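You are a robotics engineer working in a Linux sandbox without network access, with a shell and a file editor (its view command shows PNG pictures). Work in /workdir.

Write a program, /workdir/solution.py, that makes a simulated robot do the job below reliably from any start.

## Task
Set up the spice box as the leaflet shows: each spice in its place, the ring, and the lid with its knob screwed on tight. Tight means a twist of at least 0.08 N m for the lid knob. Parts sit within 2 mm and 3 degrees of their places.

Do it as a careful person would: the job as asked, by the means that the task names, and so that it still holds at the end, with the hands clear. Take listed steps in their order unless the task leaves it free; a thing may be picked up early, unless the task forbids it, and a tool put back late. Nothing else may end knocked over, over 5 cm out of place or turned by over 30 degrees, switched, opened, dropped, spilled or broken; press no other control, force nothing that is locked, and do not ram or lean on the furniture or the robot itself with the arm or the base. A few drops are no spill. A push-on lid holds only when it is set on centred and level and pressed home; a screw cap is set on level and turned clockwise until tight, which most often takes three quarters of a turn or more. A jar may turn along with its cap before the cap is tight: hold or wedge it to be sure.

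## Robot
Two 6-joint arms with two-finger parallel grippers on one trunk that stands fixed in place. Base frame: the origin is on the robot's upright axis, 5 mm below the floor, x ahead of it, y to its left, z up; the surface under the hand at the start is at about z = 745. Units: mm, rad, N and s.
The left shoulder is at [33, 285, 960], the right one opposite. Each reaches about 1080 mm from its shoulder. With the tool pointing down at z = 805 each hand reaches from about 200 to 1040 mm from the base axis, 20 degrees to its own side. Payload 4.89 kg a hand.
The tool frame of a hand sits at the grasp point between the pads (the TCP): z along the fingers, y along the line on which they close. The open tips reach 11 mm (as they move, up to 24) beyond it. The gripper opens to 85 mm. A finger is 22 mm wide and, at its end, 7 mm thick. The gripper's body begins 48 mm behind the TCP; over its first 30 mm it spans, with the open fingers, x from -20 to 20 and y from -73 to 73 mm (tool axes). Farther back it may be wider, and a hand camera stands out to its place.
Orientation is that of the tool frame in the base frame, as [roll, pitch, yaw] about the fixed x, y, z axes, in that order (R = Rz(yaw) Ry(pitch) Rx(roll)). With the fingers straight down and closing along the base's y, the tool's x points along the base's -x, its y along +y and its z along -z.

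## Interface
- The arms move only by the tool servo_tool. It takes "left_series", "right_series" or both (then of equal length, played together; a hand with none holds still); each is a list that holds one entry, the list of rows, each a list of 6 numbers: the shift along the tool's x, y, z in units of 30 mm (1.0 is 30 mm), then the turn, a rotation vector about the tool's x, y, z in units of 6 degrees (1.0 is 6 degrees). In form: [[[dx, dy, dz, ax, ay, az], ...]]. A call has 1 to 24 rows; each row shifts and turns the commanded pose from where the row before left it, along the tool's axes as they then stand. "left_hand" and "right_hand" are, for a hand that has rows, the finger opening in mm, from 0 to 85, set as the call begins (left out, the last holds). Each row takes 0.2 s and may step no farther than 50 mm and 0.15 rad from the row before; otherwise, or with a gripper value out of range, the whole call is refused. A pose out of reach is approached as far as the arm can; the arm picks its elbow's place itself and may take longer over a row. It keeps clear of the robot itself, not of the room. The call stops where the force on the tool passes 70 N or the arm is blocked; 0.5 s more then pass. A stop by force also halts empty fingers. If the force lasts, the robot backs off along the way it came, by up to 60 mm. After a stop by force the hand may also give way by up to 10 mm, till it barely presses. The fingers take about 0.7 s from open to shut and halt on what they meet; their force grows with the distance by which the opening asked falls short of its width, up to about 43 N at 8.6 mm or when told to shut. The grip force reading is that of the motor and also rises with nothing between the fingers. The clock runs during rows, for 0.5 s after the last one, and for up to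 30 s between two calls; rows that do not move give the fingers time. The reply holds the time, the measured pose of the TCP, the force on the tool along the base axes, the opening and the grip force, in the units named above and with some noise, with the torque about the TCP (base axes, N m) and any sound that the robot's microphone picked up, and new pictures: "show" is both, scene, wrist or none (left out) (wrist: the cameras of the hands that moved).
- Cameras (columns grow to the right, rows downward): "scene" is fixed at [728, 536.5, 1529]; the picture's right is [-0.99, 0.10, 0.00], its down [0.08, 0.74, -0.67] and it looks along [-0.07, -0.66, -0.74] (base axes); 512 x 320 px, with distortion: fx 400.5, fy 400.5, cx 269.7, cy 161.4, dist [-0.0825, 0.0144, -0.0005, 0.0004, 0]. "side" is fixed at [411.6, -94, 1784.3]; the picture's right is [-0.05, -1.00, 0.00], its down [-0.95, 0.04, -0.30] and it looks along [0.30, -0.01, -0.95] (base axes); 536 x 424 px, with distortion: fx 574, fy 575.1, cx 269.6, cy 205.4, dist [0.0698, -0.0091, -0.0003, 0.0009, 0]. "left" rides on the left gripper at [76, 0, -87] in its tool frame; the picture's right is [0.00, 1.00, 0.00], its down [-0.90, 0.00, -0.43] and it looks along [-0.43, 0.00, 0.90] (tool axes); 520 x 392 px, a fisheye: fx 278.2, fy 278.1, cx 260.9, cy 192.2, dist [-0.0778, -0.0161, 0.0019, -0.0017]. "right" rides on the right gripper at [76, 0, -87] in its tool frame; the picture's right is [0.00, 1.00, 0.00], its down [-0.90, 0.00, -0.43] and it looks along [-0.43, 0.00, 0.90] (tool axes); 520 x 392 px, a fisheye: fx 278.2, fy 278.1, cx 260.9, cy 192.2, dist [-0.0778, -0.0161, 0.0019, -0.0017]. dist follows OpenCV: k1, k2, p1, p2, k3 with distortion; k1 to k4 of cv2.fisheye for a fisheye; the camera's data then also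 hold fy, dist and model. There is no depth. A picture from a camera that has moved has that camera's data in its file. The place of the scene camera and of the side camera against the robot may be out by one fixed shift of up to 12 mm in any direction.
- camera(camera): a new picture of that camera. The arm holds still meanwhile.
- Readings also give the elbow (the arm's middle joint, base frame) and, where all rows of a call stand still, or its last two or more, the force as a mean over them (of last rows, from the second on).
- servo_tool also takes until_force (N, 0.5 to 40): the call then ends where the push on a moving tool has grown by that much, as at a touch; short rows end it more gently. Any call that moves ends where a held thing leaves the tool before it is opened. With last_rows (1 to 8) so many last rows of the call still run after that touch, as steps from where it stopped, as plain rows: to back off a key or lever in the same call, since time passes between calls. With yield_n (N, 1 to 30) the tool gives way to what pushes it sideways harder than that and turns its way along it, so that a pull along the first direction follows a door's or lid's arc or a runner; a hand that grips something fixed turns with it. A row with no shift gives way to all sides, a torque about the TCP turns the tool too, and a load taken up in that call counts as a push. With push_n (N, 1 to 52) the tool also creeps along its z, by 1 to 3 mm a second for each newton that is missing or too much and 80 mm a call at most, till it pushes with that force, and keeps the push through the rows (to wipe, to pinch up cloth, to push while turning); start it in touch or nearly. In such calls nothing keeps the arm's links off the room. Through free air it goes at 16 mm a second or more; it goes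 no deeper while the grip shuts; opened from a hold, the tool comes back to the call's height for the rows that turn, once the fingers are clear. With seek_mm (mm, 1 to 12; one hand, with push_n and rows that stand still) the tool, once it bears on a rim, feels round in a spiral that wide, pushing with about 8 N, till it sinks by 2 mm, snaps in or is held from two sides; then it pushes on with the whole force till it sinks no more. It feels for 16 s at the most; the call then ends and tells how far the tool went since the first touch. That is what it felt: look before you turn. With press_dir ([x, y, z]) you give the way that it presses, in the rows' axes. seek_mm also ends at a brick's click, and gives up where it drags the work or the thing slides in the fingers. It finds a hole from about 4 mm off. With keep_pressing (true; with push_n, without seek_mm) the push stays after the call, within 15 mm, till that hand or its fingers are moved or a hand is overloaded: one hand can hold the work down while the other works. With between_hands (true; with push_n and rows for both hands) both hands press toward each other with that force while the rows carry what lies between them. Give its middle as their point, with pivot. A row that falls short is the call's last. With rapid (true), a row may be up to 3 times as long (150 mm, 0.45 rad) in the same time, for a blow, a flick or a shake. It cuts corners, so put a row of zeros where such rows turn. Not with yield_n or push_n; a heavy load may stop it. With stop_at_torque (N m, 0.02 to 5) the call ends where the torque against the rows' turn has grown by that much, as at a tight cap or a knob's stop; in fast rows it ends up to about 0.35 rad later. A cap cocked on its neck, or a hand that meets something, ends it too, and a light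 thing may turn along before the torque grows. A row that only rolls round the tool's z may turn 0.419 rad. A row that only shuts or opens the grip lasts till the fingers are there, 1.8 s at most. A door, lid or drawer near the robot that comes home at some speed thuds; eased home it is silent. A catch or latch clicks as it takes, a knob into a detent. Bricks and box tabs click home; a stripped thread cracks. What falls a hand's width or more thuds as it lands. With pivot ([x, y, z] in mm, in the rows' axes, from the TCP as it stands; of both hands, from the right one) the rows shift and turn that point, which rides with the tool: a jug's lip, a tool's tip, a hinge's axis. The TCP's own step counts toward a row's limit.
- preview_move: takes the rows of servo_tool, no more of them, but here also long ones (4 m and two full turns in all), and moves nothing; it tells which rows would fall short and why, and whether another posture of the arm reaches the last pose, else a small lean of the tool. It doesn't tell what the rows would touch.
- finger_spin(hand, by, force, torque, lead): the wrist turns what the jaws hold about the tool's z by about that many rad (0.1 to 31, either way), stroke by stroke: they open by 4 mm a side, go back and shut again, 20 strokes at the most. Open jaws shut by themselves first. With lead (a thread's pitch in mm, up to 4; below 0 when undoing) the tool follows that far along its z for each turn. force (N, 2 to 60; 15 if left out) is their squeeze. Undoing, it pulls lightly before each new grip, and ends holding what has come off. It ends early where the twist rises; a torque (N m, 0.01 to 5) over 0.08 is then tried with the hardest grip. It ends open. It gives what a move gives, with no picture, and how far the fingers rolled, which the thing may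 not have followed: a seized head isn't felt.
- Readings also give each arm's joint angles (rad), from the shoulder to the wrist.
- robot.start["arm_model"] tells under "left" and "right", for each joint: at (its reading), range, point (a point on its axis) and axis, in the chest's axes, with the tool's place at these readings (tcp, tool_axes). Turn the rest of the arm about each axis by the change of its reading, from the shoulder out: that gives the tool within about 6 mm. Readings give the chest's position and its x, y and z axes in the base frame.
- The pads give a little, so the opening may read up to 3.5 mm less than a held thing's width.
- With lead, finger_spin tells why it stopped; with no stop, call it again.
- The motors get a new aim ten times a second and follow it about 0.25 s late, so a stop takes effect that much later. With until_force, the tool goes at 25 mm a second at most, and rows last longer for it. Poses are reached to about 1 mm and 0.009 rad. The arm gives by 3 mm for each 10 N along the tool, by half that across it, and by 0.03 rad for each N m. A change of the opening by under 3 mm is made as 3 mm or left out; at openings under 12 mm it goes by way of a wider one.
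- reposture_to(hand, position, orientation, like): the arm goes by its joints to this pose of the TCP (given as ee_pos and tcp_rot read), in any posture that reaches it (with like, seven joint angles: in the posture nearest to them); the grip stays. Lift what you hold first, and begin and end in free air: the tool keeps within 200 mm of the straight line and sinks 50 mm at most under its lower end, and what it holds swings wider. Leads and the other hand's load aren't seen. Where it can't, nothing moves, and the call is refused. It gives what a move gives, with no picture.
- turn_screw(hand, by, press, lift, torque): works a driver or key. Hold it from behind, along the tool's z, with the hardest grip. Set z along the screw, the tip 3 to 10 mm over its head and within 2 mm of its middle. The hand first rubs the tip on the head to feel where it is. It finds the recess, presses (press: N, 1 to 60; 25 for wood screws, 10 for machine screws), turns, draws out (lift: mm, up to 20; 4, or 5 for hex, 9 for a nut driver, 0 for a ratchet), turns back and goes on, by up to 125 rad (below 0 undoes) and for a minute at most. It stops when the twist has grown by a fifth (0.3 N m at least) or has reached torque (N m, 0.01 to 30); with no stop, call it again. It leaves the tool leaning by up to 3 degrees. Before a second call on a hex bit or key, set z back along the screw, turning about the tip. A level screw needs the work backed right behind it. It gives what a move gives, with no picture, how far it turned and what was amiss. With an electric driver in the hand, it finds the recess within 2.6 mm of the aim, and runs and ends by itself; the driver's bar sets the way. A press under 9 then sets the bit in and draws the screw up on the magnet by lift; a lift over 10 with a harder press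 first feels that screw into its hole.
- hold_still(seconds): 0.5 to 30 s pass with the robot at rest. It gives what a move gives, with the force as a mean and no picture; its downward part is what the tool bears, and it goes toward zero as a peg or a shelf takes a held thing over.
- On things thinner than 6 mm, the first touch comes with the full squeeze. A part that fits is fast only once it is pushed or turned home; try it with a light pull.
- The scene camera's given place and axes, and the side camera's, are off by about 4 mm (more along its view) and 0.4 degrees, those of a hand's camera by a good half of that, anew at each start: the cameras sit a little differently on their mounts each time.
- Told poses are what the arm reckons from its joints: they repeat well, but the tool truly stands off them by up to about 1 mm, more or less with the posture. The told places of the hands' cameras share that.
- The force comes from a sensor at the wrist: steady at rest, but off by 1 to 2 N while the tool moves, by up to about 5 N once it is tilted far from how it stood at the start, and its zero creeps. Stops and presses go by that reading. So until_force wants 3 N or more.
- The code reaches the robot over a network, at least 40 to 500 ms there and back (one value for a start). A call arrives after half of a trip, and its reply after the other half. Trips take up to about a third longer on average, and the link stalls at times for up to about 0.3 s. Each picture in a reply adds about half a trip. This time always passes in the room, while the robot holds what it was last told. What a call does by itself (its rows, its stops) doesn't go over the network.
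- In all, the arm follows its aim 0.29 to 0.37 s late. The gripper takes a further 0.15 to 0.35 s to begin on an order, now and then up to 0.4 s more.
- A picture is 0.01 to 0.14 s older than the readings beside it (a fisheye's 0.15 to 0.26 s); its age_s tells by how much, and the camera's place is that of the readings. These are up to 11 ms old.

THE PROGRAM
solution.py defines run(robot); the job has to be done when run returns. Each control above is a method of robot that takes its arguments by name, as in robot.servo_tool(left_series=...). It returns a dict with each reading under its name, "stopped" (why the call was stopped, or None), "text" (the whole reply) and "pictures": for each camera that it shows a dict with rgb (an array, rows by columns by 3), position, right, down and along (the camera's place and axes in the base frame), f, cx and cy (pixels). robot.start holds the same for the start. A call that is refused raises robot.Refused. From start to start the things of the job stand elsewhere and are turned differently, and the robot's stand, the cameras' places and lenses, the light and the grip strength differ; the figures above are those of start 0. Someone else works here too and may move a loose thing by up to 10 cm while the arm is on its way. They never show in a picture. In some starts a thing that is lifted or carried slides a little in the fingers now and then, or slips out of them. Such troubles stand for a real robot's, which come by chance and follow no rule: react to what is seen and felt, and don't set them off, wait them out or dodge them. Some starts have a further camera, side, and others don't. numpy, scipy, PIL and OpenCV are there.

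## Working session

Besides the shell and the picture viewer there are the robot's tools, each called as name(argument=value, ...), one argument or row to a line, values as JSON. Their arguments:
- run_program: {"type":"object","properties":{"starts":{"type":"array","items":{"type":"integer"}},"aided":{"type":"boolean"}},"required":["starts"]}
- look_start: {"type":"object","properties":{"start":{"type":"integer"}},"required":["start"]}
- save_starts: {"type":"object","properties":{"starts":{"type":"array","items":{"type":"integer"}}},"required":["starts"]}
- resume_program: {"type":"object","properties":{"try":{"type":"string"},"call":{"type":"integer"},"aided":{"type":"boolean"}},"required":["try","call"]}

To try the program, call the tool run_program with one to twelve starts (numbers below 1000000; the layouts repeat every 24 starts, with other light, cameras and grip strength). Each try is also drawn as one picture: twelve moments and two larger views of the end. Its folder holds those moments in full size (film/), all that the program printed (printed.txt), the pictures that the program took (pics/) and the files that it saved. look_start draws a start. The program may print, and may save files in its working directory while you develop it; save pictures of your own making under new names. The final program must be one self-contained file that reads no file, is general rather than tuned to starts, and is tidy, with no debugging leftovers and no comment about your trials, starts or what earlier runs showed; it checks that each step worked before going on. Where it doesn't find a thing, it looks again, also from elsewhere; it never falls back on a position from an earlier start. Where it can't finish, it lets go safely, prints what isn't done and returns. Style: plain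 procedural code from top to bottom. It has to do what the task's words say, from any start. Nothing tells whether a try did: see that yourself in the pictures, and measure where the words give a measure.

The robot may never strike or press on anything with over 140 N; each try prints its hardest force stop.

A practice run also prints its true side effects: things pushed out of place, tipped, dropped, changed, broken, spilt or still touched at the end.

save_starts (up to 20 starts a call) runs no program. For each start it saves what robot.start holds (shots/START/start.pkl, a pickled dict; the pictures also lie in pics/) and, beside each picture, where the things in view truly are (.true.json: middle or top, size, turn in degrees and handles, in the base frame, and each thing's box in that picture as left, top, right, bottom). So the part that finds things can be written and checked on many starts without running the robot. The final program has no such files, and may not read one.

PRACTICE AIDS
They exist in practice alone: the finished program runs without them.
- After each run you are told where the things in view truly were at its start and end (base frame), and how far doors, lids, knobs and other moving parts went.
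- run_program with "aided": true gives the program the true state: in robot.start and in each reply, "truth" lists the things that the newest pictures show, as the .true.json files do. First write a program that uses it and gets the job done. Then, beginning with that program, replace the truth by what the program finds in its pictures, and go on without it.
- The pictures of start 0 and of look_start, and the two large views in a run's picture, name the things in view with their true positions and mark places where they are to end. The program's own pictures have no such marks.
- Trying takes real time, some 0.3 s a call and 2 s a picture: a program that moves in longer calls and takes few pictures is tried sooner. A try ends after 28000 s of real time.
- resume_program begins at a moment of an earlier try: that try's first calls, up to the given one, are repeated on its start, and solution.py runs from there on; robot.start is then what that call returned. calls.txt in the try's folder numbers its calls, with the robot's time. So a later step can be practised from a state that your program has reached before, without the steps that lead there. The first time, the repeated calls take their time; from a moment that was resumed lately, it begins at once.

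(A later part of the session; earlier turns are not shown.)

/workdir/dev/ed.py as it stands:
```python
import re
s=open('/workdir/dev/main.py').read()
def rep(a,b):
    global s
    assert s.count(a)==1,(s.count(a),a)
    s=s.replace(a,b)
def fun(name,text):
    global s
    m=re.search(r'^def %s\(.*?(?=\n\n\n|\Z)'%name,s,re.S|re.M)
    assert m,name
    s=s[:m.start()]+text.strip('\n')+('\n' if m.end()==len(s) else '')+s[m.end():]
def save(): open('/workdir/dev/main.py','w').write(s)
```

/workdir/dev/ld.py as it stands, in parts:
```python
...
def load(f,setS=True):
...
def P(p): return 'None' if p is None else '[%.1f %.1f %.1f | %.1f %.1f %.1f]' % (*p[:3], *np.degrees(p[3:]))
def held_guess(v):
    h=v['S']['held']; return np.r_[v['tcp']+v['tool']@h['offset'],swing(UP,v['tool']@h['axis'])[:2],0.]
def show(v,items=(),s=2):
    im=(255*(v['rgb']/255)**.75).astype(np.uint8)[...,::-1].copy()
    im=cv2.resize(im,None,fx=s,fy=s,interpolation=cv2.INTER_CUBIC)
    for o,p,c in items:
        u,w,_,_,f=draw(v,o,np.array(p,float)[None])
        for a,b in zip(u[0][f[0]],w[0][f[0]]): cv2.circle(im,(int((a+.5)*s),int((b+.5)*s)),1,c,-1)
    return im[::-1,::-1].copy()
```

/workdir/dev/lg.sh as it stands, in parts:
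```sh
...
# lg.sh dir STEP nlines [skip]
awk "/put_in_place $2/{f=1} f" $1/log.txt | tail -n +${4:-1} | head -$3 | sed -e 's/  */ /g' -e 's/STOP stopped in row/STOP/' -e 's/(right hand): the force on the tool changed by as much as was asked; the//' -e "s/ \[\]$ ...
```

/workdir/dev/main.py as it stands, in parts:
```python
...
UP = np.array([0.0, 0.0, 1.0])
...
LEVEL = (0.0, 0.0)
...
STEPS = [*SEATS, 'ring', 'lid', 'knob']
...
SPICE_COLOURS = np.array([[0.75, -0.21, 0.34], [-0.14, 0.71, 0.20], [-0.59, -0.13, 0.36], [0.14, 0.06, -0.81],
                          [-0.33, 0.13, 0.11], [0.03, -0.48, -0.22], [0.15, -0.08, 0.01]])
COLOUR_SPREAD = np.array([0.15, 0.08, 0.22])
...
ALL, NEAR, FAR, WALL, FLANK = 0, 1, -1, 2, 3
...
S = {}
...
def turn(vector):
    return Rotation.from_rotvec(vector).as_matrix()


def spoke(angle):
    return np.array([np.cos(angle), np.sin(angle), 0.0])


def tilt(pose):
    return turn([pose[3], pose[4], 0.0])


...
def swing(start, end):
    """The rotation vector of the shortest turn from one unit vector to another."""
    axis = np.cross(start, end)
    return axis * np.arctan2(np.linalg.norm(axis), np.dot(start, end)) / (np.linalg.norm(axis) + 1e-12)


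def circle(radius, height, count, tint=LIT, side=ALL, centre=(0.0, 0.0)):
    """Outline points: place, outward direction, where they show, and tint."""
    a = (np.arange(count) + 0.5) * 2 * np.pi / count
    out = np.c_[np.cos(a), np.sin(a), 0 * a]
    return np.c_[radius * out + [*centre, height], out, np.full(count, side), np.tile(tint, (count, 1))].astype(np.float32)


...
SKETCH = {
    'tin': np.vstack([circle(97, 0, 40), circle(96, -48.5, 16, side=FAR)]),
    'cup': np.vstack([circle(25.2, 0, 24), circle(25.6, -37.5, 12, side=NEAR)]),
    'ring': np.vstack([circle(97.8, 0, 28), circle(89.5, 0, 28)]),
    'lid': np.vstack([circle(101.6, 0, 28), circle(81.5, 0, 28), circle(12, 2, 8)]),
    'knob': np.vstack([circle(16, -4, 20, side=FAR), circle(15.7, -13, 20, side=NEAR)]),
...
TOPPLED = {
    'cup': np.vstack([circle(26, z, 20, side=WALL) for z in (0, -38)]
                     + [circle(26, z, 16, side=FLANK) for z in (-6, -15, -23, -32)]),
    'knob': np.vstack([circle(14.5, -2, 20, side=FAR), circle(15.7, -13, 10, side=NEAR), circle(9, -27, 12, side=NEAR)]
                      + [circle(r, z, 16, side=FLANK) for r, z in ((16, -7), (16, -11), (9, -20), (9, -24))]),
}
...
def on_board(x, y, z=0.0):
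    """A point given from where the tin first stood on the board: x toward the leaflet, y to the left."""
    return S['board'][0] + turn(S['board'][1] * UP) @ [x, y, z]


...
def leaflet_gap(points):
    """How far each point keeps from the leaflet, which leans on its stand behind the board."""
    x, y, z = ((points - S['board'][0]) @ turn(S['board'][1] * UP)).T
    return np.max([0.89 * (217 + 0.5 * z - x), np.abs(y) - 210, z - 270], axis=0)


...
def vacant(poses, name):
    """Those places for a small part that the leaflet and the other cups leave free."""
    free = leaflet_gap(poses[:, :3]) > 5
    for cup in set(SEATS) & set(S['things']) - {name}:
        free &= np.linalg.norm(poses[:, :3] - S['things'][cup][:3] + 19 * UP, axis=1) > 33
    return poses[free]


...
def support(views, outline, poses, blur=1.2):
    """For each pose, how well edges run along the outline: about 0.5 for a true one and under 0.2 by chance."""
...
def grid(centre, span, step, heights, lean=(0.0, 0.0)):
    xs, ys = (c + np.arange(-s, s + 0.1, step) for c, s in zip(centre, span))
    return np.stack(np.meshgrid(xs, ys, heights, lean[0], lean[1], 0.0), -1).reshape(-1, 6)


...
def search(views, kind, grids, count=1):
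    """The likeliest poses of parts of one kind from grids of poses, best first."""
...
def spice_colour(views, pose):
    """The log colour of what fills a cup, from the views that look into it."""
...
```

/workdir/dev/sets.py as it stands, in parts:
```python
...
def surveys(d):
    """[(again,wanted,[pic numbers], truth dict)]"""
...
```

```bash
cd /workdir && pkill -f e1.py; cat > dev/e2.py <<'EOF'
import sys; sys.path.insert(0,'/workdir/dev')
from ld import *
A=pickle.load(open('dev/surveys.pk','rb'))
R={}
for i in range(int(sys.argv[1]),len(A),2):
    s=A[i]
    if s['d'][5:8]=='014' and s['args'][0]>5: continue
    try: views=[load('%s/v%03d.pkl'%(s['d'],n)) for n in s['pics']]
    except Exception as e: print(i,e); continue
    middle,level=on_board(80,0),S['board'][0][2]
    shapes=[(40,LEVEL),(29,LEVEL),(79,LEVEL)]+[(h,.33*spoke(k*np.pi/2)) for k in range(4) for h in ((33,48) if s['args'][0] else (33,))]
    poses=search(views,'cup',[grid(middle,(260,500),5,[level+h],l) for h,l in shapes],11)
    R[i]=[(p,support(views,SKETCH['cup'],p[None])[0],spice_colour(views,p),(p[:3]-S['board'][0])@turn(S['board'][1]*UP),leaflet_gap(p[None,:3])[0]) for p in poses]
    pickle.dump(R,open('dev/cands%s.pk'%sys.argv[1],'wb'))
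EOF
export OMP_NUM_THREADS=1 OPENBLAS_NUM_THREADS=1; python dev/e2.py 0 & time python dev/e2.py 1; wait
```

```text
real	4m36.123s
user	9m1.178s
sys	0m1.361s
```

```bash
cd /workdir && cat > dev/e3.py <<'EOF'
import sys; sys.path.insert(0,'/workdir/dev')
from ld import *
A=pickle.load(open('dev/surveys.pk','rb')); R={}
for k in '01': R.update(pickle.load(open('dev/cands%s.pk'%k,'rb')))
T=[];F=[];miss=[];cast={}
for i in sorted(R):
    s=A[i]; cups={k[:-4]:t for k,t in s['truth'].items() if k.endswith(' cup')}
    if not cups: continue
    m={}
    for j,(p,sc,c,b,g) in enumerate(R[i]):
        for n,t in cups.items():
            if t['tilt']<30 and np.linalg.norm(p[:3]-19*tilt(p)[:,2]-t['centre'])<12: m[j]=n
    if s['d'] not in cast: cast[s['d']]=np.mean([np.array(R[i][j][2])-SPICE_COLOURS[STEPS.index(n)] for j,n in m.items()],0)
    for j,(p,sc,c,b,g) in enumerate(R[i]):
        cost=np.square((c-cast[s['d']]-SPICE_COLOURS)/COLOUR_SPREAD).sum(1)
        if j in m: k=STEPS.index(m[j]); T.append((sc,cost[k],np.delete(cost,k).min(),i,m[j],b))
        else: F.append((sc,cost.min(),STEPS[cost.argmin()],i,b,g,min(np.linalg.norm(p[:3]-t['centre']) for t in cups.values())))
    miss+=[(i,n,t['centre'],t['tilt']) for n,t in cups.items() if t['tilt']<45 and n not in m.values()]
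print(len(T),'true score pct',np.percentile([t[0] for t in T],[0,1,5,25,50]),'own cost',np.percentile([t[1] for t in T],[50,95,99,100]),'other',np.percentile([t[2]-t[1] for t in T],[0,1,5,50]))
for t in sorted(T,key=lambda t:t[0])[:10]: print('T %.2f %.1f %.1f'%t[:3],*t[3:])
for t in sorted(T,key=lambda t:-t[1])[:6]: print('Tc %.2f %.1f %.1f'%t[:3],*t[3:])
for t in sorted(F,key=lambda t:-t[0])[:25]: print('F %.2f %.1f'%t[:2],*t[2:5],'%.0f %.0f'%t[5:])
print(miss); print(np.array(list(cast.values())).T)
B=np.array([t[5] for t in T]); print(B.min(0),B.max(0))
EOF
python dev/e3.py
```

```text
632 true score pct [0.28 0.3  0.34 0.48 0.54] own cost [ 0.95 15.13 56.83 72.48] other [-67.56 -53.33 -12.53  14.9 ]
T 0.28 2.7 14.0 45 coriander [  82.45 -110.01   38.82]
T 0.29 3.2 13.0 40 coriander [  82.64 -108.56   41.68]
T 0.29 2.8 13.7 46 coriander [  82.87 -108.82   40.82]
T 0.29 2.9 13.5 42 coriander [  83.46 -108.85   40.79]
T 0.29 2.6 14.0 39 coriander [  82.13 -109.95   38.45]
T 0.29 2.8 13.5 43 coriander [  82.2  -109.51   37.4 ]
T 0.30 3.2 13.1 36 coriander [  83.52 -109.04   40.91]
T 0.30 2.8 13.7 37 coriander [  82.13 -110.33   39.13]
T 0.30 3.6 19.7 45 cardamom [ 133.92 -140.75   48.79]
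T 0.30 3.5 13.1 44 coriander [  83.73 -108.49   41.12]
Tc 0.34 72.5 5.1 46 chilli [ 84.85 -46.08  41.48]
Tc 0.34 71.7 4.1 40 chilli [ 84.71 -46.23  41.66]
Tc 0.34 65.4 3.7 41 chilli [ 85.51 -47.3   41.16]
Tc 0.34 58.2 4.8 45 chilli [ 84.44 -46.01  42.35]
Tc 0.33 57.9 3.8 39 chilli [ 84.48 -45.92  42.68]
Tc 0.41 57.6 2.4 36 chilli [ 86.2  -48.94  46.81]
F 0.49 0.6 salt 61 [-63.94  -0.25   8.59] 254 231
F 0.49 0.6 salt 115 [-64.07  -0.32   8.62] 254 232
F 0.49 2.9 salt 31 [-63.73  -0.6    7.91] 253 238
F 0.49 0.8 salt 98 [ 0.02 -0.56  7.68] 197 155
F 0.48 0.9 salt 26 [-0.23  0.01  8.17] 197 162
F 0.48 1.5 salt 48 [-64.21   0.26   7.62] 254 238
F 0.48 0.1 salt 58 [-63.82  -0.46   7.54] 253 234
F 0.48 1.5 salt 64 [-63.88   0.05   7.11] 253 233
F 0.48 0.6 salt 51 [-63.71  -0.14   8.68] 254 231
F 0.48 0.4 salt 62 [-63.72  -0.15   8.54] 254 112
F 0.48 1.5 salt 26 [-64.07  -0.33   8.06] 254 222
F 0.48 2.2 salt 0 [-63.74  -0.34   8.94] 254 237
F 0.47 2.2 salt 54 [-64.26  -0.54   9.13] 254 65
F 0.47 1.5 salt 55 [-63.49  -0.07   6.76] 253 233
F 0.47 0.6 salt 31 [31.81 54.5   7.86] 168 136
F 0.47 1.4 salt 13 [-63.62  -0.25   6.82] 253 233
F 0.47 0.5 salt 65 [-63.91   0.24   6.22] 253 114
F 0.47 0.6 salt 48 [-0.3   0.27  8.93] 197 176
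F 0.47 0.1 salt 79 [-63.96   0.01   8.58] 254 235
F 0.47 0.4 salt 98 [-64.35   0.4    7.28] 254 216
F 0.47 0.7 salt 33 [-63.87  -0.32   8.23] 254 234
F 0.46 0.8 salt 34 [-0.06 -0.65  8.7 ] 197 155
F 0.46 2.2 salt 52 [-63.68  -1.4    9.21] 254 238
F 0.46 1.1 salt 49 [ 31.49 -52.89  15.92] 172 150
F 0.46 0.4 salt 34 [-64.72   0.22   6.54] 254 217
[(36, 'mustard', [822.0, -162.0, 781.0], 0), (37, 'clove', [890.0, -252.0, 781.0], 0), (38, 'mustard', [822.0, -162.0, 781.0], 0), (38, 'clove', [890.0, -252.0, 781.0], 0), (39, 'clove', [890.0, -252.0, 781.0], 0), (40, 'mustard', [822.0, -162.0, 781.0], 0), (41, 'clove', [890.0, -252.0, 781.0], 0), (42, 'mustard', [822.0, -162.0, 781.0], 0), (42, 'clove', [890.0, -252.0, 781.0], 0), (43, 'clove', [890.0, -252.0, 781.0], 0), (44, 'mustard', [822.0, -162.0, 781.0], 0), (44, 'clove', [890.0, -252.0, 781.0], 0), (45, 'clove', [890.0, -252.0, 781.0], 0), (46, 'mustard', [822.0, -162.0, 781.0], 0), (47, 'clove', [890.0, -252.0, 781.0], 0), (84, 'salt', [660.0, -140.0, 770.0], 0), (84, 'mustard', [699.0, -90.0, 770.0], 0), (104, 'salt', [681.0, -170.0, 781.0], 0), (118, 'salt', [664.0, -139.0, 771.0], 0)]
[[ 4.32  4.43  4.57  4.62  4.21  4.65  4.55  4.44  4.69  4.3   4.43  4.72  4.69  4.43  4.72  4.55  4.69]
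 [ 0.25  0.23  0.3   0.2   0.24  0.18  0.35  0.27  0.27  0.26  0.23  0.24  0.27  0.23  0.24  0.35  0.27]
 [-0.54 -0.35 -0.55 -0.23 -0.27 -0.31 -0.36 -0.6  -0.3  -0.31 -0.35 -0.32 -0.3  -0.35 -0.32 -0.36 -0.3 ]]
[ -65.12 -328.89   32.14] [238.17 331.59  79.55]
```

```bash
cd /workdir && sed -i "s/    if not cups: continue/    if not cups or s['truth'].get('glazed lid',{'centre':[0,0,0]})['centre'][2]>s['truth']['spice tin']['centre'][2]+15: continue\n    R[i]=[r for r in R[i] if r[3][2]>22]/" dev/e3.py && python dev/e3.py | head -44
```

```text
563 true score pct [0.35 0.4  0.44 0.5  0.55] own cost [ 0.85  3.26  4.47 48.09] other [-39.25   4.07   6.7   15.57]
T 0.35 1.9 19.1 118 mustard [31.8  57.61 41.07]
T 0.37 0.7 20.6 16 cardamom [-30.89 -53.9   42.52]
T 0.37 0.7 20.3 22 cardamom [-31.64 -54.63  43.5 ]
T 0.38 1.0 24.2 21 cardamom [-31.62 -57.17  38.06]
T 0.39 0.6 21.3 14 cardamom [-29.95 -53.7   40.93]
T 0.40 0.9 26.7 3 cardamom [-31.94 -54.64  41.77]
T 0.40 0.6 22.5 15 cardamom [-32.27 -55.96  37.52]
T 0.41 0.9 27.0 9 cardamom [-31.87 -54.59  41.64]
T 0.41 0.7 21.7 20 cardamom [-30.3  -53.92  40.59]
T 0.41 1.5 12.4 22 coriander [-64.54   0.03  40.13]
Tc 0.56 48.1 8.8 81 chilli [233.84 318.97  35.1 ]
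Tc 0.57 36.0 7.7 33 chilli [234.91 319.39  33.98]
Tc 0.56 5.8 6.5 4 coriander [-63.65  -0.68  41.42]
Tc 0.51 5.7 7.3 71 coriander [65.16 -0.19 40.73]
Tc 0.64 5.1 50.7 0 chilli [147.96 315.39  37.65]
Tc 0.54 4.5 12.5 4 mustard [32.64 56.26 40.61]
F 0.43 1.6 coriander 25 [239.44 -94.58  54.31] 4 201
F 0.43 6.2 coriander 103 [237.58 -90.4   53.  ] 5 83
F 0.43 1.4 coriander 19 [239.76 -95.11  53.84] 4 202
F 0.43 1.4 coriander 6 [237.35 -93.46  55.4 ] 7 199
F 0.42 1.6 coriander 70 [238.67 -93.8   53.49] 5 168
F 0.42 3.5 coriander 81 [237.34 -92.92  53.69] 6 102
F 0.42 4.1 coriander 89 [237.71 -93.11  53.72] 5 199
F 0.42 1.8 coriander 23 [239.5  -94.25  53.76] 4 201
F 0.42 1.7 coriander 65 [238.27 -92.3   53.59] 5 93
F 0.42 1.4 coriander 17 [239.18 -94.22  54.14] 4 201
F 0.42 1.7 coriander 4 [238.1  -93.28  53.97] 5 199
F 0.41 1.5 coriander 12 [238.27 -94.99  54.49] 5 200
F 0.41 1.8 coriander 15 [239.31 -92.4   53.52] 4 200
F 0.41 1.6 coriander 68 [239.38 -92.56  52.97] 4 167
F 0.41 0.7 coriander 21 [244.71 -93.49  52.69] -1 205
F 0.41 1.5 coriander 10 [238.1  -94.05  54.01] 5 200
F 0.40 5.5 coriander 106 [ 235.77 -106.52   55.77] 8 169
F 0.40 6.6 coriander 117 [ 238.28 -105.97   55.25] 6 79
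F 0.40 0.8 coriander 20 [244.24 -95.97  53.21] -1 206
F 0.40 6.1 coriander 122 [261.24 -95.85  55.25] -15 234
F 0.39 1.9 coriander 32 [241.44 -94.93  52.39] 2 166
F 0.39 4.3 coriander 120 [263.22 -84.37  50.27] -19 174
F 0.39 1.0 coriander 71 [243.97 -95.94  52.18] -1 172
F 0.39 0.7 salt 50 [-66.52   7.76  27.9 ] 265 58
F 0.39 1.5 salt 49 [-65.52   7.96  28.39] 264 237
[(84, 'salt', [660.0, -140.0, 770.0], 0), (84, 'mustard', [699.0, -90.0, 770.0], 0), (104, 'salt', [681.0, -170.0, 781.0], 0), (118, 'salt', [664.0, -139.0, 771.0], 0)]
[[ 4.32  4.43  4.57  4.62  4.21  4.65  4.55  4.44  4.69  4.3   4.43  4.72  4.69  4.43  4.72  4.55  4.69]
```

```bash
cd /workdir && awk '/DROP salt/{f=1} f' runs/014_start51/log.txt | grep -v -E "^ {10,}[a-z]|pic " | sed -e 's/  */ /g' -e "s/ \[\]$//" -e 's/STOP stopped in row/STOP/' -e 's/(right hand): the force on the tool changed by as much as was asked; the//' | head -62 | cut -c1-200
```

```text
 201.8 c107 DROP salt TRUE [698.0, -93.0, 777.0] top 809.0 tilt 87 yaw -27.0
 201.8 c107 survey (4, 'salt')
 218.3 c121 search_toppled -> [684.1 -106.6 776.1 | 62.3 -59.7 0.0] 0.50 TRUE [698.0, -93.0, 777.0] top 809.0 tilt 87 yaw -27.0
 218.3 c121 survey -> 
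 218.3 c121 inspect ('left', 'salt')
 256.9 c126 search_toppled -> [687.3 -106.5 773.2 | 65.0 -59.0 0.0] 0.51 TRUE [698.0, -93.0, 777.0] top 809.0 tilt 87 yaw -27.0
 263.0 c130 search_toppled -> [685.9 -106.7 776.4 | 64.1 -59.2 0.0] 0.52 TRUE [698.0, -93.0, 777.0] top 809.0 tilt 87 yaw -27.0
 263.0 c130 fit -> tin [661.2 -140.6 798.3 | 0.1 0.1 -7.2] from [660.9 -140.8 796.7 | 0.1 -0.1 -7.2] sup [0.42, 0.38]
 263.0 c130 inspect -> True [685.9 -106.7 776.4 | 64.1 -59.2 0.0] TRUE [698.0, -93.0, 777.0] top 809.0 tilt 87 yaw -27.0
 263.0 c130 seated -> salt False err [24.7 33.9 -11.8 | 64.0 -59.4 6.8]
 263.0 c130 grasp salt left cost 105.0 yaw 43 op 72 direct False tcp [693.42 -99.83 788.52] z [ 0.2 0.31 -0.93]
 269.3 c132 servo l {'until_force': 4.5} [ 694. -100.6 788.7] yaw 46 F [-0.4, 0.2, 0.7] T [-0.08, 0.01, -0.02] op 72.4 0.0
 273.1 c132 feel -> left 0.2 xy [ 0.58 -0.77]
 273.1 c133 servo l {'left_hand': 40.0} [ 694.2 -100.5 788.9] yaw 45 F [-0.2, 0.5, 0.6] T [-0.12, -0.02, -0.03] op 52.0 42.3
 274.7 c133 grasp -> (True, (array([14.1, 0. , 8. ]), array([ 0.91, -0. , -0.41])))
 274.7 c133 set_aside 
 280.1 c136 fit -> cup None from [646.4 124.0 874.4 | 0.3 -20.2 0.0] sup 
 280.1 c136 see_held -> [14.1 0. 8. ] [ 0.91 -0. -0.41] op 51.6 TRUE [652.0, 124.0, 856.0] top 884.0 tilt 20 yaw -9.0
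 282.0 c138 servo l {'until_force': 4.5} [657.8 124.4 787.9] yaw 2 F [0.3, 0.7, 0.7] T [-0.05, -0.08, 0.08] op 51.6 42.8 STOP 12 (left hand): the force on the tool changed by as much as was asked; the
 287.2 c138 feel -> left 8.5 xy [0.63 0.25]
 287.2 c139 servo l {'left_hand': 62.0} [657.7 124.3 787.9] yaw 2 F [-0.1, 1.0, 0.8] T [-0.07, -0.14, 0.11] op 62.4 0.1
 290.8 c140 set_aside -> True
 290.8 c140 inspect ('right', 'salt')
 299.3 c145 fit -> cup None from [641.6 123.7 783.9 | 0.0 0.0 0.0] sup 
 299.3 c145 search_toppled -> [657.7 121.1 786.2 | 20.5 -25.3 0.0] 0.64 TRUE [662.0, 125.0, 766.0] top 785.0 tilt 0 yaw -7.0
 306.6 c149 search_toppled -> [656.6 120.6 787.8 | 20.4 -25.2 0.0] 0.44 TRUE [662.0, 125.0, 766.0] top 785.0 tilt 0 yaw -7.0
 306.6 c149 inspect -> True [656.6 120.6 787.8 | 20.4 -25.2 0.0] TRUE [662.0, 125.0, 766.0] top 785.0 tilt 0 yaw -7.0
 306.6 c149 seated -> salt False err [-4.7 261.2 -0.4 | 20.3 -25.3 6.8]
 306.6 c149 grasp salt right cost 42.2 yaw 43 op 72 direct False tcp [658.04 121.94 787.36] z [ 0.35 0.27 -0.9 ]
 312.8 c151 servo r {'until_force': 4.5} [658.1 121.7 787.7] yaw 44 F [1.1, -1.3, 0.7] T [0.15, 0.15, 0.11] op 72.4 0.0
 316.5 c151 feel -> left 0.3 xy [ 0.06 -0.24]
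 316.5 c152 servo r {'right_hand': 40.0} [658.2 121.7 787.9] yaw 44 F [1.2, -1.3, 1.4] T [0.13, 0.17, 0.1] op 52.0 42.4
 318.4 c152 grasp -> (True, (array([ 1.78, 0. , -0.82]), array([ 0.11, -0. , -0.99])))
 318.4 c152 set_aside 
 323.8 c155 fit -> cup None from [664.6 112.1 868.2 | 0.0 -0.1 0.0] sup 
 323.8 c155 see_held -> [ 1.78 0. -0.82] [ 0.11 -0. -0.99] op 52.0 TRUE [664.0, 114.0, 850.0] top 886.0 tilt 32 yaw 55.0
 325.5 c157 servo r {'until_force': 4.5} [660.9 122.4 797. ] yaw 111 F [1.0, 0.3, 1.9] T [0.01, 0.13, 0.0] op 52.0 42.9 STOP 9 
 330.1 c157 feel -> left 14.1 xy [ 0.02 -0.47]
 336.8 c160 fit -> cup None from [793.6 45.2 871.5 | -0.0 0.1 0.0] sup 
 336.8 c160 see_held -> [ 1.78 0. -0.82] [ 0.11 -0. -0.99] op 52.0 TRUE [789.0, 48.0, 849.0] top 885.0 tilt 32 yaw -92.0
 338.5 c162 servo r {'until_force': 4.5} [794.4 44.4 796.8] yaw -37 F [0.4, -0.1, 1.3] T [0.0, 0.01, 0.01] op 52.0 43.1 STOP 9 
 343.0 c162 feel -> left 13.9 xy [-0.21 0.49]
 343.0 c163 servo r {'right_hand': 62.0} [794.4 44.4 796.8] yaw -37 F [0.3, 0.2, 1.1] T [-0.06, 0.03, 0.03] op 62.0 0.1
 346.6 c164 set_aside -> True
 346.6 c164 inspect ('right', 'salt')
 351.1 c168 fit -> cup None from [793.3 44.9 783.9 | 0.0 0.0 0.0] sup 
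 351.1 c168 search_toppled -> [764.3 46.6 797.4 | 30.6 -28.1 0.0] 0.46 TRUE [777.0, 60.0, 766.0] top 785.0 tilt 0 yaw -91.0
 358.1 c172 search_toppled -> [762.0 49.2 795.9 | 27.3 -33.7 0.0] 0.42 TRUE [777.0, 60.0, 766.0] top 785.0 tilt 0 yaw -91.0
 358.1 c172 inspect -> True [762.0 49.2 795.9 | 27.3 -33.7 0.0] TRUE [777.0, 60.0, 766.0] top 785.0 tilt 0 yaw -91.0
 358.1 c172 seated -> salt False err [100.8 189.8 7.6 | 27.2 -33.8 6.8]
 358.1 c172 grasp salt right cost 55.2 yaw 43 op 72 direct False tcp [765.27 52.31 797.32] z [ 0.35 0.25 -0.9 ]
 364.2 c174 servo r {'until_force': 4.5} [765.7 52.1 798. ] yaw 43 F [1.7, -0.5, 1.6] T [0.02, 0.28, 0.09] op 72.0 0.1
 367.6 c174 feel -> left 0.7 xy [ 0.43 -0.21]
 367.6 c175 servo r {'right_hand': 40.0} [765.6 52.1 798. ] yaw 43 F [1.4, -0.5, 1.7] T [0.03, 0.25, 0.09] op 50.8 42.1
 369.4 c175 grasp -> (True, (array([ 5.07, 0. , -0.09]), array([ 0.31, -0. , -0.95])))
 369.4 c175 set_aside 
 374.8 c178 fit -> cup None from [670.1 125.5 864.9 | 0.2 0.1 0.0] sup 
 374.8 c178 see_held -> [ 5.07 0. -0.09] [ 0.31 -0. -0.95] op 50.4 TRUE [676.0, 122.0, 837.0] top 875.0 tilt 40 yaw -156.0
 376.5 c180 servo r {'until_force': 4.5} [685.7 116.4 811.1] yaw -27 F [0.1, 0.3, 0.1] T [-0.04, 0.06, 0.05] op 50.4 41.1 STOP 3 
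 380.0 c180 feel -> left 28.9 xy [ 0.13 -0.26]
 383.8 c183 fit -> cup None from [760.3 34.4 865.4 | 0.1 -0.0 0.0] sup 
 383.8 c183 see_held -> [ 5.07 0. -0.09] [ 0.31 -0. -0.95] op 50.4 TRUE [766.0, 30.0, 837.0] top 875.0 tilt 40 yaw -164.0
```

```bash
cd /workdir && cat > dev/e4.py <<'EOF'
import sys; sys.path.insert(0,'/workdir/dev')
from ld import *
A=pickle.load(open('dev/surveys.pk','rb'))
seen={}
for i,s in enumerate(A):
    seen[s['d']]=seen.get(s['d'],0)+1
    if seen[s['d']]>3 or i%2!=int(sys.argv[1]): continue
    views=[load('%s/v%03d.pkl'%(s['d'],n)) for n in s['pics']]
    middle,level=on_board(80,0),S['board'][0][2]
    S['things'].update({k[:-4]:np.r_[t['centre'][:2],t['foot_top_z'][1],0,0,0] for k,t in s['truth'].items() if k.endswith(' cup')})
    line='%3d'%i
    for kind,tn,step,hs in (('ring','sealing ring',7,(12,3,60)),('lid','glazed lid',7,(19,10,65)),('knob','lid knob',4,(25,90))):
        shapes=[(h,LEVEL) for h in hs]+[(40,.3*spoke(k*np.pi/2)) for k in range(4)]*(kind!='knob')
        grids=[grid(middle,(260,500),step,[level+h],l) for h,l in shapes]
        poses=search(views,kind,[vacant(g,kind) for g in grids] if kind=='knob' else grids,3)
        t=s['truth'].get(tn)
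        if t is None: continue
        sc=[(support(views,SKETCH[kind],p[None])[0],np.hypot(*(p[:2]-t['centre'][:2]))<12,((p[:3]-S['board'][0])@turn(S['board'][1]*UP)).round().astype(int).tolist()) for p in poses]
        f=max([x for x in sc if not x[1]])
        line+=' | %s %.2f%s F %.2f %s'%(kind,max([x[0] for x in sc if x[1]],default=0),'L'*(t['tilt']>25),f[0],f[2])
    print(line,flush=True)
EOF
export OMP_NUM_THREADS=1 OPENBLAS_NUM_THREADS=1; python dev/e4.py 0 > dev/o1.txt & time python dev/e4.py 1 > dev/o2.txt; wait; sort -n dev/o1.txt dev/o2.txt | awk 'NR%3!=0 || /L/'
```

```text
  0 | ring 0.53 F 0.24 [0, 0, 1] | lid 0.78 F 0.19 [-14, 234, 11] | knob 0.58 F 0.39 [30, 500, 28]
  1 | ring 0.52 F 0.19 [176, 504, 40] | lid 0.77 F 0.14 [2, -5, 40] | knob 0.65 F 0.36 [31, 498, 30]
 13 | ring 0.51 F 0.27 [0, 0, 54] | lid 0.72 F 0.21 [-20, 271, 12] | knob 0.55 F 0.36 [0, -266, 18]
 14 | ring 0.47 F 0.15 [82, -233, 14] | lid 0.75 F 0.17 [1, -3, 37] | knob 0.58 F 0.40 [72, -219, 20]
 26 | ring 0.53 F 0.24 [0, -1, 2] | lid 0.77 F 0.16 [-29, 228, 20] | knob 0.64 F 0.38 [32, 501, 29]
 27 | ring 0.53 F 0.23 [-1, 1, 1] | lid 0.79 F 0.17 [-15, 245, 7] | knob 0.60 F 0.38 [33, 500, 29]
 29 | ring 0.54 F 0.24 [0, 0, 1] | lid 0.77 F 0.23 [-14, 271, 10] | knob 0.51 F 0.39 [25, 486, 26]
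 30 | ring 0.52 F 0.17 [144, 490, 2] | lid 0.78 F 0.18 [2, -3, 37] | knob 0.62 F 0.37 [26, 481, 31]
 32 | ring 0.53 F 0.26 [-1, -2, 55] | lid 0.78 F 0.17 [13, 242, 6] | knob 0.66 F 0.36 [1, -240, 17]
 33 | ring 0.55 F 0.25 [0, 0, 2] | lid 0.76 F 0.21 [-31, 283, -2] | knob 0.61 F 0.39 [33, 499, 31]
 35 | ring 0.53 F 0.30 [0, -2, 52] | lid 0.72 F 0.15 [-35, 259, 7] | knob 0.60 F 0.35 [39, 506, 29]
 36 | ring 0.00 F 0.21 [124, -81, 58] | lid 0.62 F 0.12 [140, 491, 20] | knob 0.52 F 0.36 [40, 504, 31]
 49 | ring 0.53 F 0.26 [0, 0, 54] | lid 0.74 F 0.19 [-34, 279, 3] | knob 0.61 F 0.37 [26, 492, 30]
 50 | ring 0.53 F 0.27 [-2, 0, 56] | lid 0.74 F 0.19 [-34, 278, 2] | knob 0.61 F 0.37 [25, 492, 30]
 52 | ring 0.53 F 0.29 [0, 0, 54] | lid 0.73 F 0.22 [-22, 275, 10] | knob 0.62 F 0.40 [32, 501, 27]
 53 | ring 0.53 F 0.27 [0, -1, 55] | lid 0.74 F 0.22 [-23, 277, 10] | knob 0.59 F 0.35 [33, 499, 30]
 55 | ring 0.52 F 0.27 [0, 0, 55] | lid 0.72 F 0.21 [-20, 271, 13] | knob 0.56 F 0.36 [0, -266, 17]
 56
 58 | ring 0.55 F 0.25 [0, 0, 1] | lid 0.76 F 0.21 [-32, 283, -2] | knob 0.61 F 0.39 [32, 499, 29]
 59
 61 | ring 0.52 F 0.25 [0, 0, 2] | lid 0.71 F 0.20 [-35, 242, 2] | knob 0.63 F 0.39 [31, 500, 29]
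 62 | ring 0.53 F 0.28 [0, 0, 55] | lid 0.70 F 0.17 [-37, 232, 10] | knob 0.51L F 0.38 [31, 500, 28]
 63 | ring 0.52 F 0.28 [0, -1, 55] | lid 0.72 F 0.18 [-35, 243, 4] | knob 0.50L F 0.37 [32, 498, 30]
 64 | ring 0.52 F 0.27 [0, 0, 54] | lid 0.72 F 0.19 [-22, 262, 20] | knob 0.56 F 0.36 [-1, -266, 18]
 65 | ring 0.52 F 0.27 [0, 0, 54] | lid 0.72 F 0.20 [-20, 271, 12] | knob 0.56 F 0.37 [-1, -265, 19]
 79 | ring 0.55 F 0.24 [0, 0, 2] | lid 0.76 F 0.21 [-31, 283, -1] | knob 0.61 F 0.40 [33, 499, 31]
 80 | ring 0.55 F 0.21 [0, 0, 1] | lid 0.76 F 0.19 [-46, 272, 9] | knob 0.58 F 0.39 [33, 500, 29]
 98 | ring 0.53 F 0.27 [-1, 0, 55] | lid 0.71 F 0.17 [-16, 260, 6] | knob 0.61 F 0.35 [40, 504, 31]
 99 | ring 0.53 F 0.26 [-1, -1, 53] | lid 0.71 F 0.17 [-12, 266, 3] | knob 0.57 F 0.36 [41, 504, 30]
115 | ring 0.53 F 0.26 [0, -1, 2] | lid 0.71 F 0.20 [-35, 242, 2] | knob 0.63 F 0.37 [32, 500, 29]
116 | ring 0.52 F 0.28 [0, 0, 54] | lid 0.73 F 0.17 [-37, 237, 8] | knob 0.61 F 0.35 [31, 499, 29]
real	2m45.279s
user	2m43.144s
sys	0m0.896s
```

```bash
cd /workdir && cat > dev/e5.py <<'EOF'
import sys,glob; sys.path.insert(0,'/workdir/dev')
from ld import *
ims=[]
mouth = np.vstack([circle(24, 0, 24, side=FAR), circle(24, -10, 12, side=FAR)])
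for f in sorted(glob.glob('runs/014_*/v*.pkl')):
    d=pickle.load(open(f,'rb')); h=d['S']['held']
    if h and np.hypot(*d['S']['things'][h['name']][3:5])>0.9:
        v=load(f); p=held_guess(v); ax=tilt(p)[:,2]
        ends=np.array([p,[*(p[:3]-38*ax),*swing(UP,-ax)]])
        t=v['truth'].get(h['name']+' cup',{})
        print(f,h['name'],h['axis'],P(p),t.get('tilt'),support([v],mouth,ends),support([v],SKETCH['cup'],ends))
        ims.append(show(v,[(TOPPLED['cup'],p,(0,255,0)),(mouth,p,(0,0,255))],2)[60:560,270:770])
while len(ims)%3: ims.append(ims[0]*0)
cv2.imwrite('dev/a.png',np.vstack([np.hstack(ims[i:i+3]) for i in range(0,len(ims),3)]))
EOF
python dev/e5.py
```

```text
runs/014_start34/v047.pkl salt [ 0.95  0.   -0.31] [689.1 51.2 877.9 | 25.1 7.2 0.0] 28 [0.26 0.  ] [0.13 0.  ]
runs/014_start51/v050.pkl salt [ 0.91 -0.   -0.41] [641.4 123.8 875.2 | 0.3 -20.2 0.0] 20 [-0.08  0.  ] [-0.01  0.  ]
runs/014_start52/v030.pkl salt [ 0.74 -0.   -0.67] [607.7 81.2 888.4 | -1.2 -1.9 0.0] 3 [0.02 0.  ] [0.03 0.  ]
runs/014_start52/v071.pkl mustard [ 0.91  0.   -0.4 ] [842.5 -346.2 888.7 | 19.9 -5.7 0.0] 21 [0.43 0.  ] [0.3 0. ]
runs/014_start54/v030.pkl salt [ 0.91  0.01 -0.41] [638.5 105.6 876.7 | -16.8 -10.9 0.0] 19 [0. 0.] [-0.04  0.  ]
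runs/014_start54/v117.pkl coriander [-0.91 -0.   -0.41] [791.7 29.3 873.3 | -29.9 -5.4 0.0] 0 [0. 0.] [0. 0.]
```

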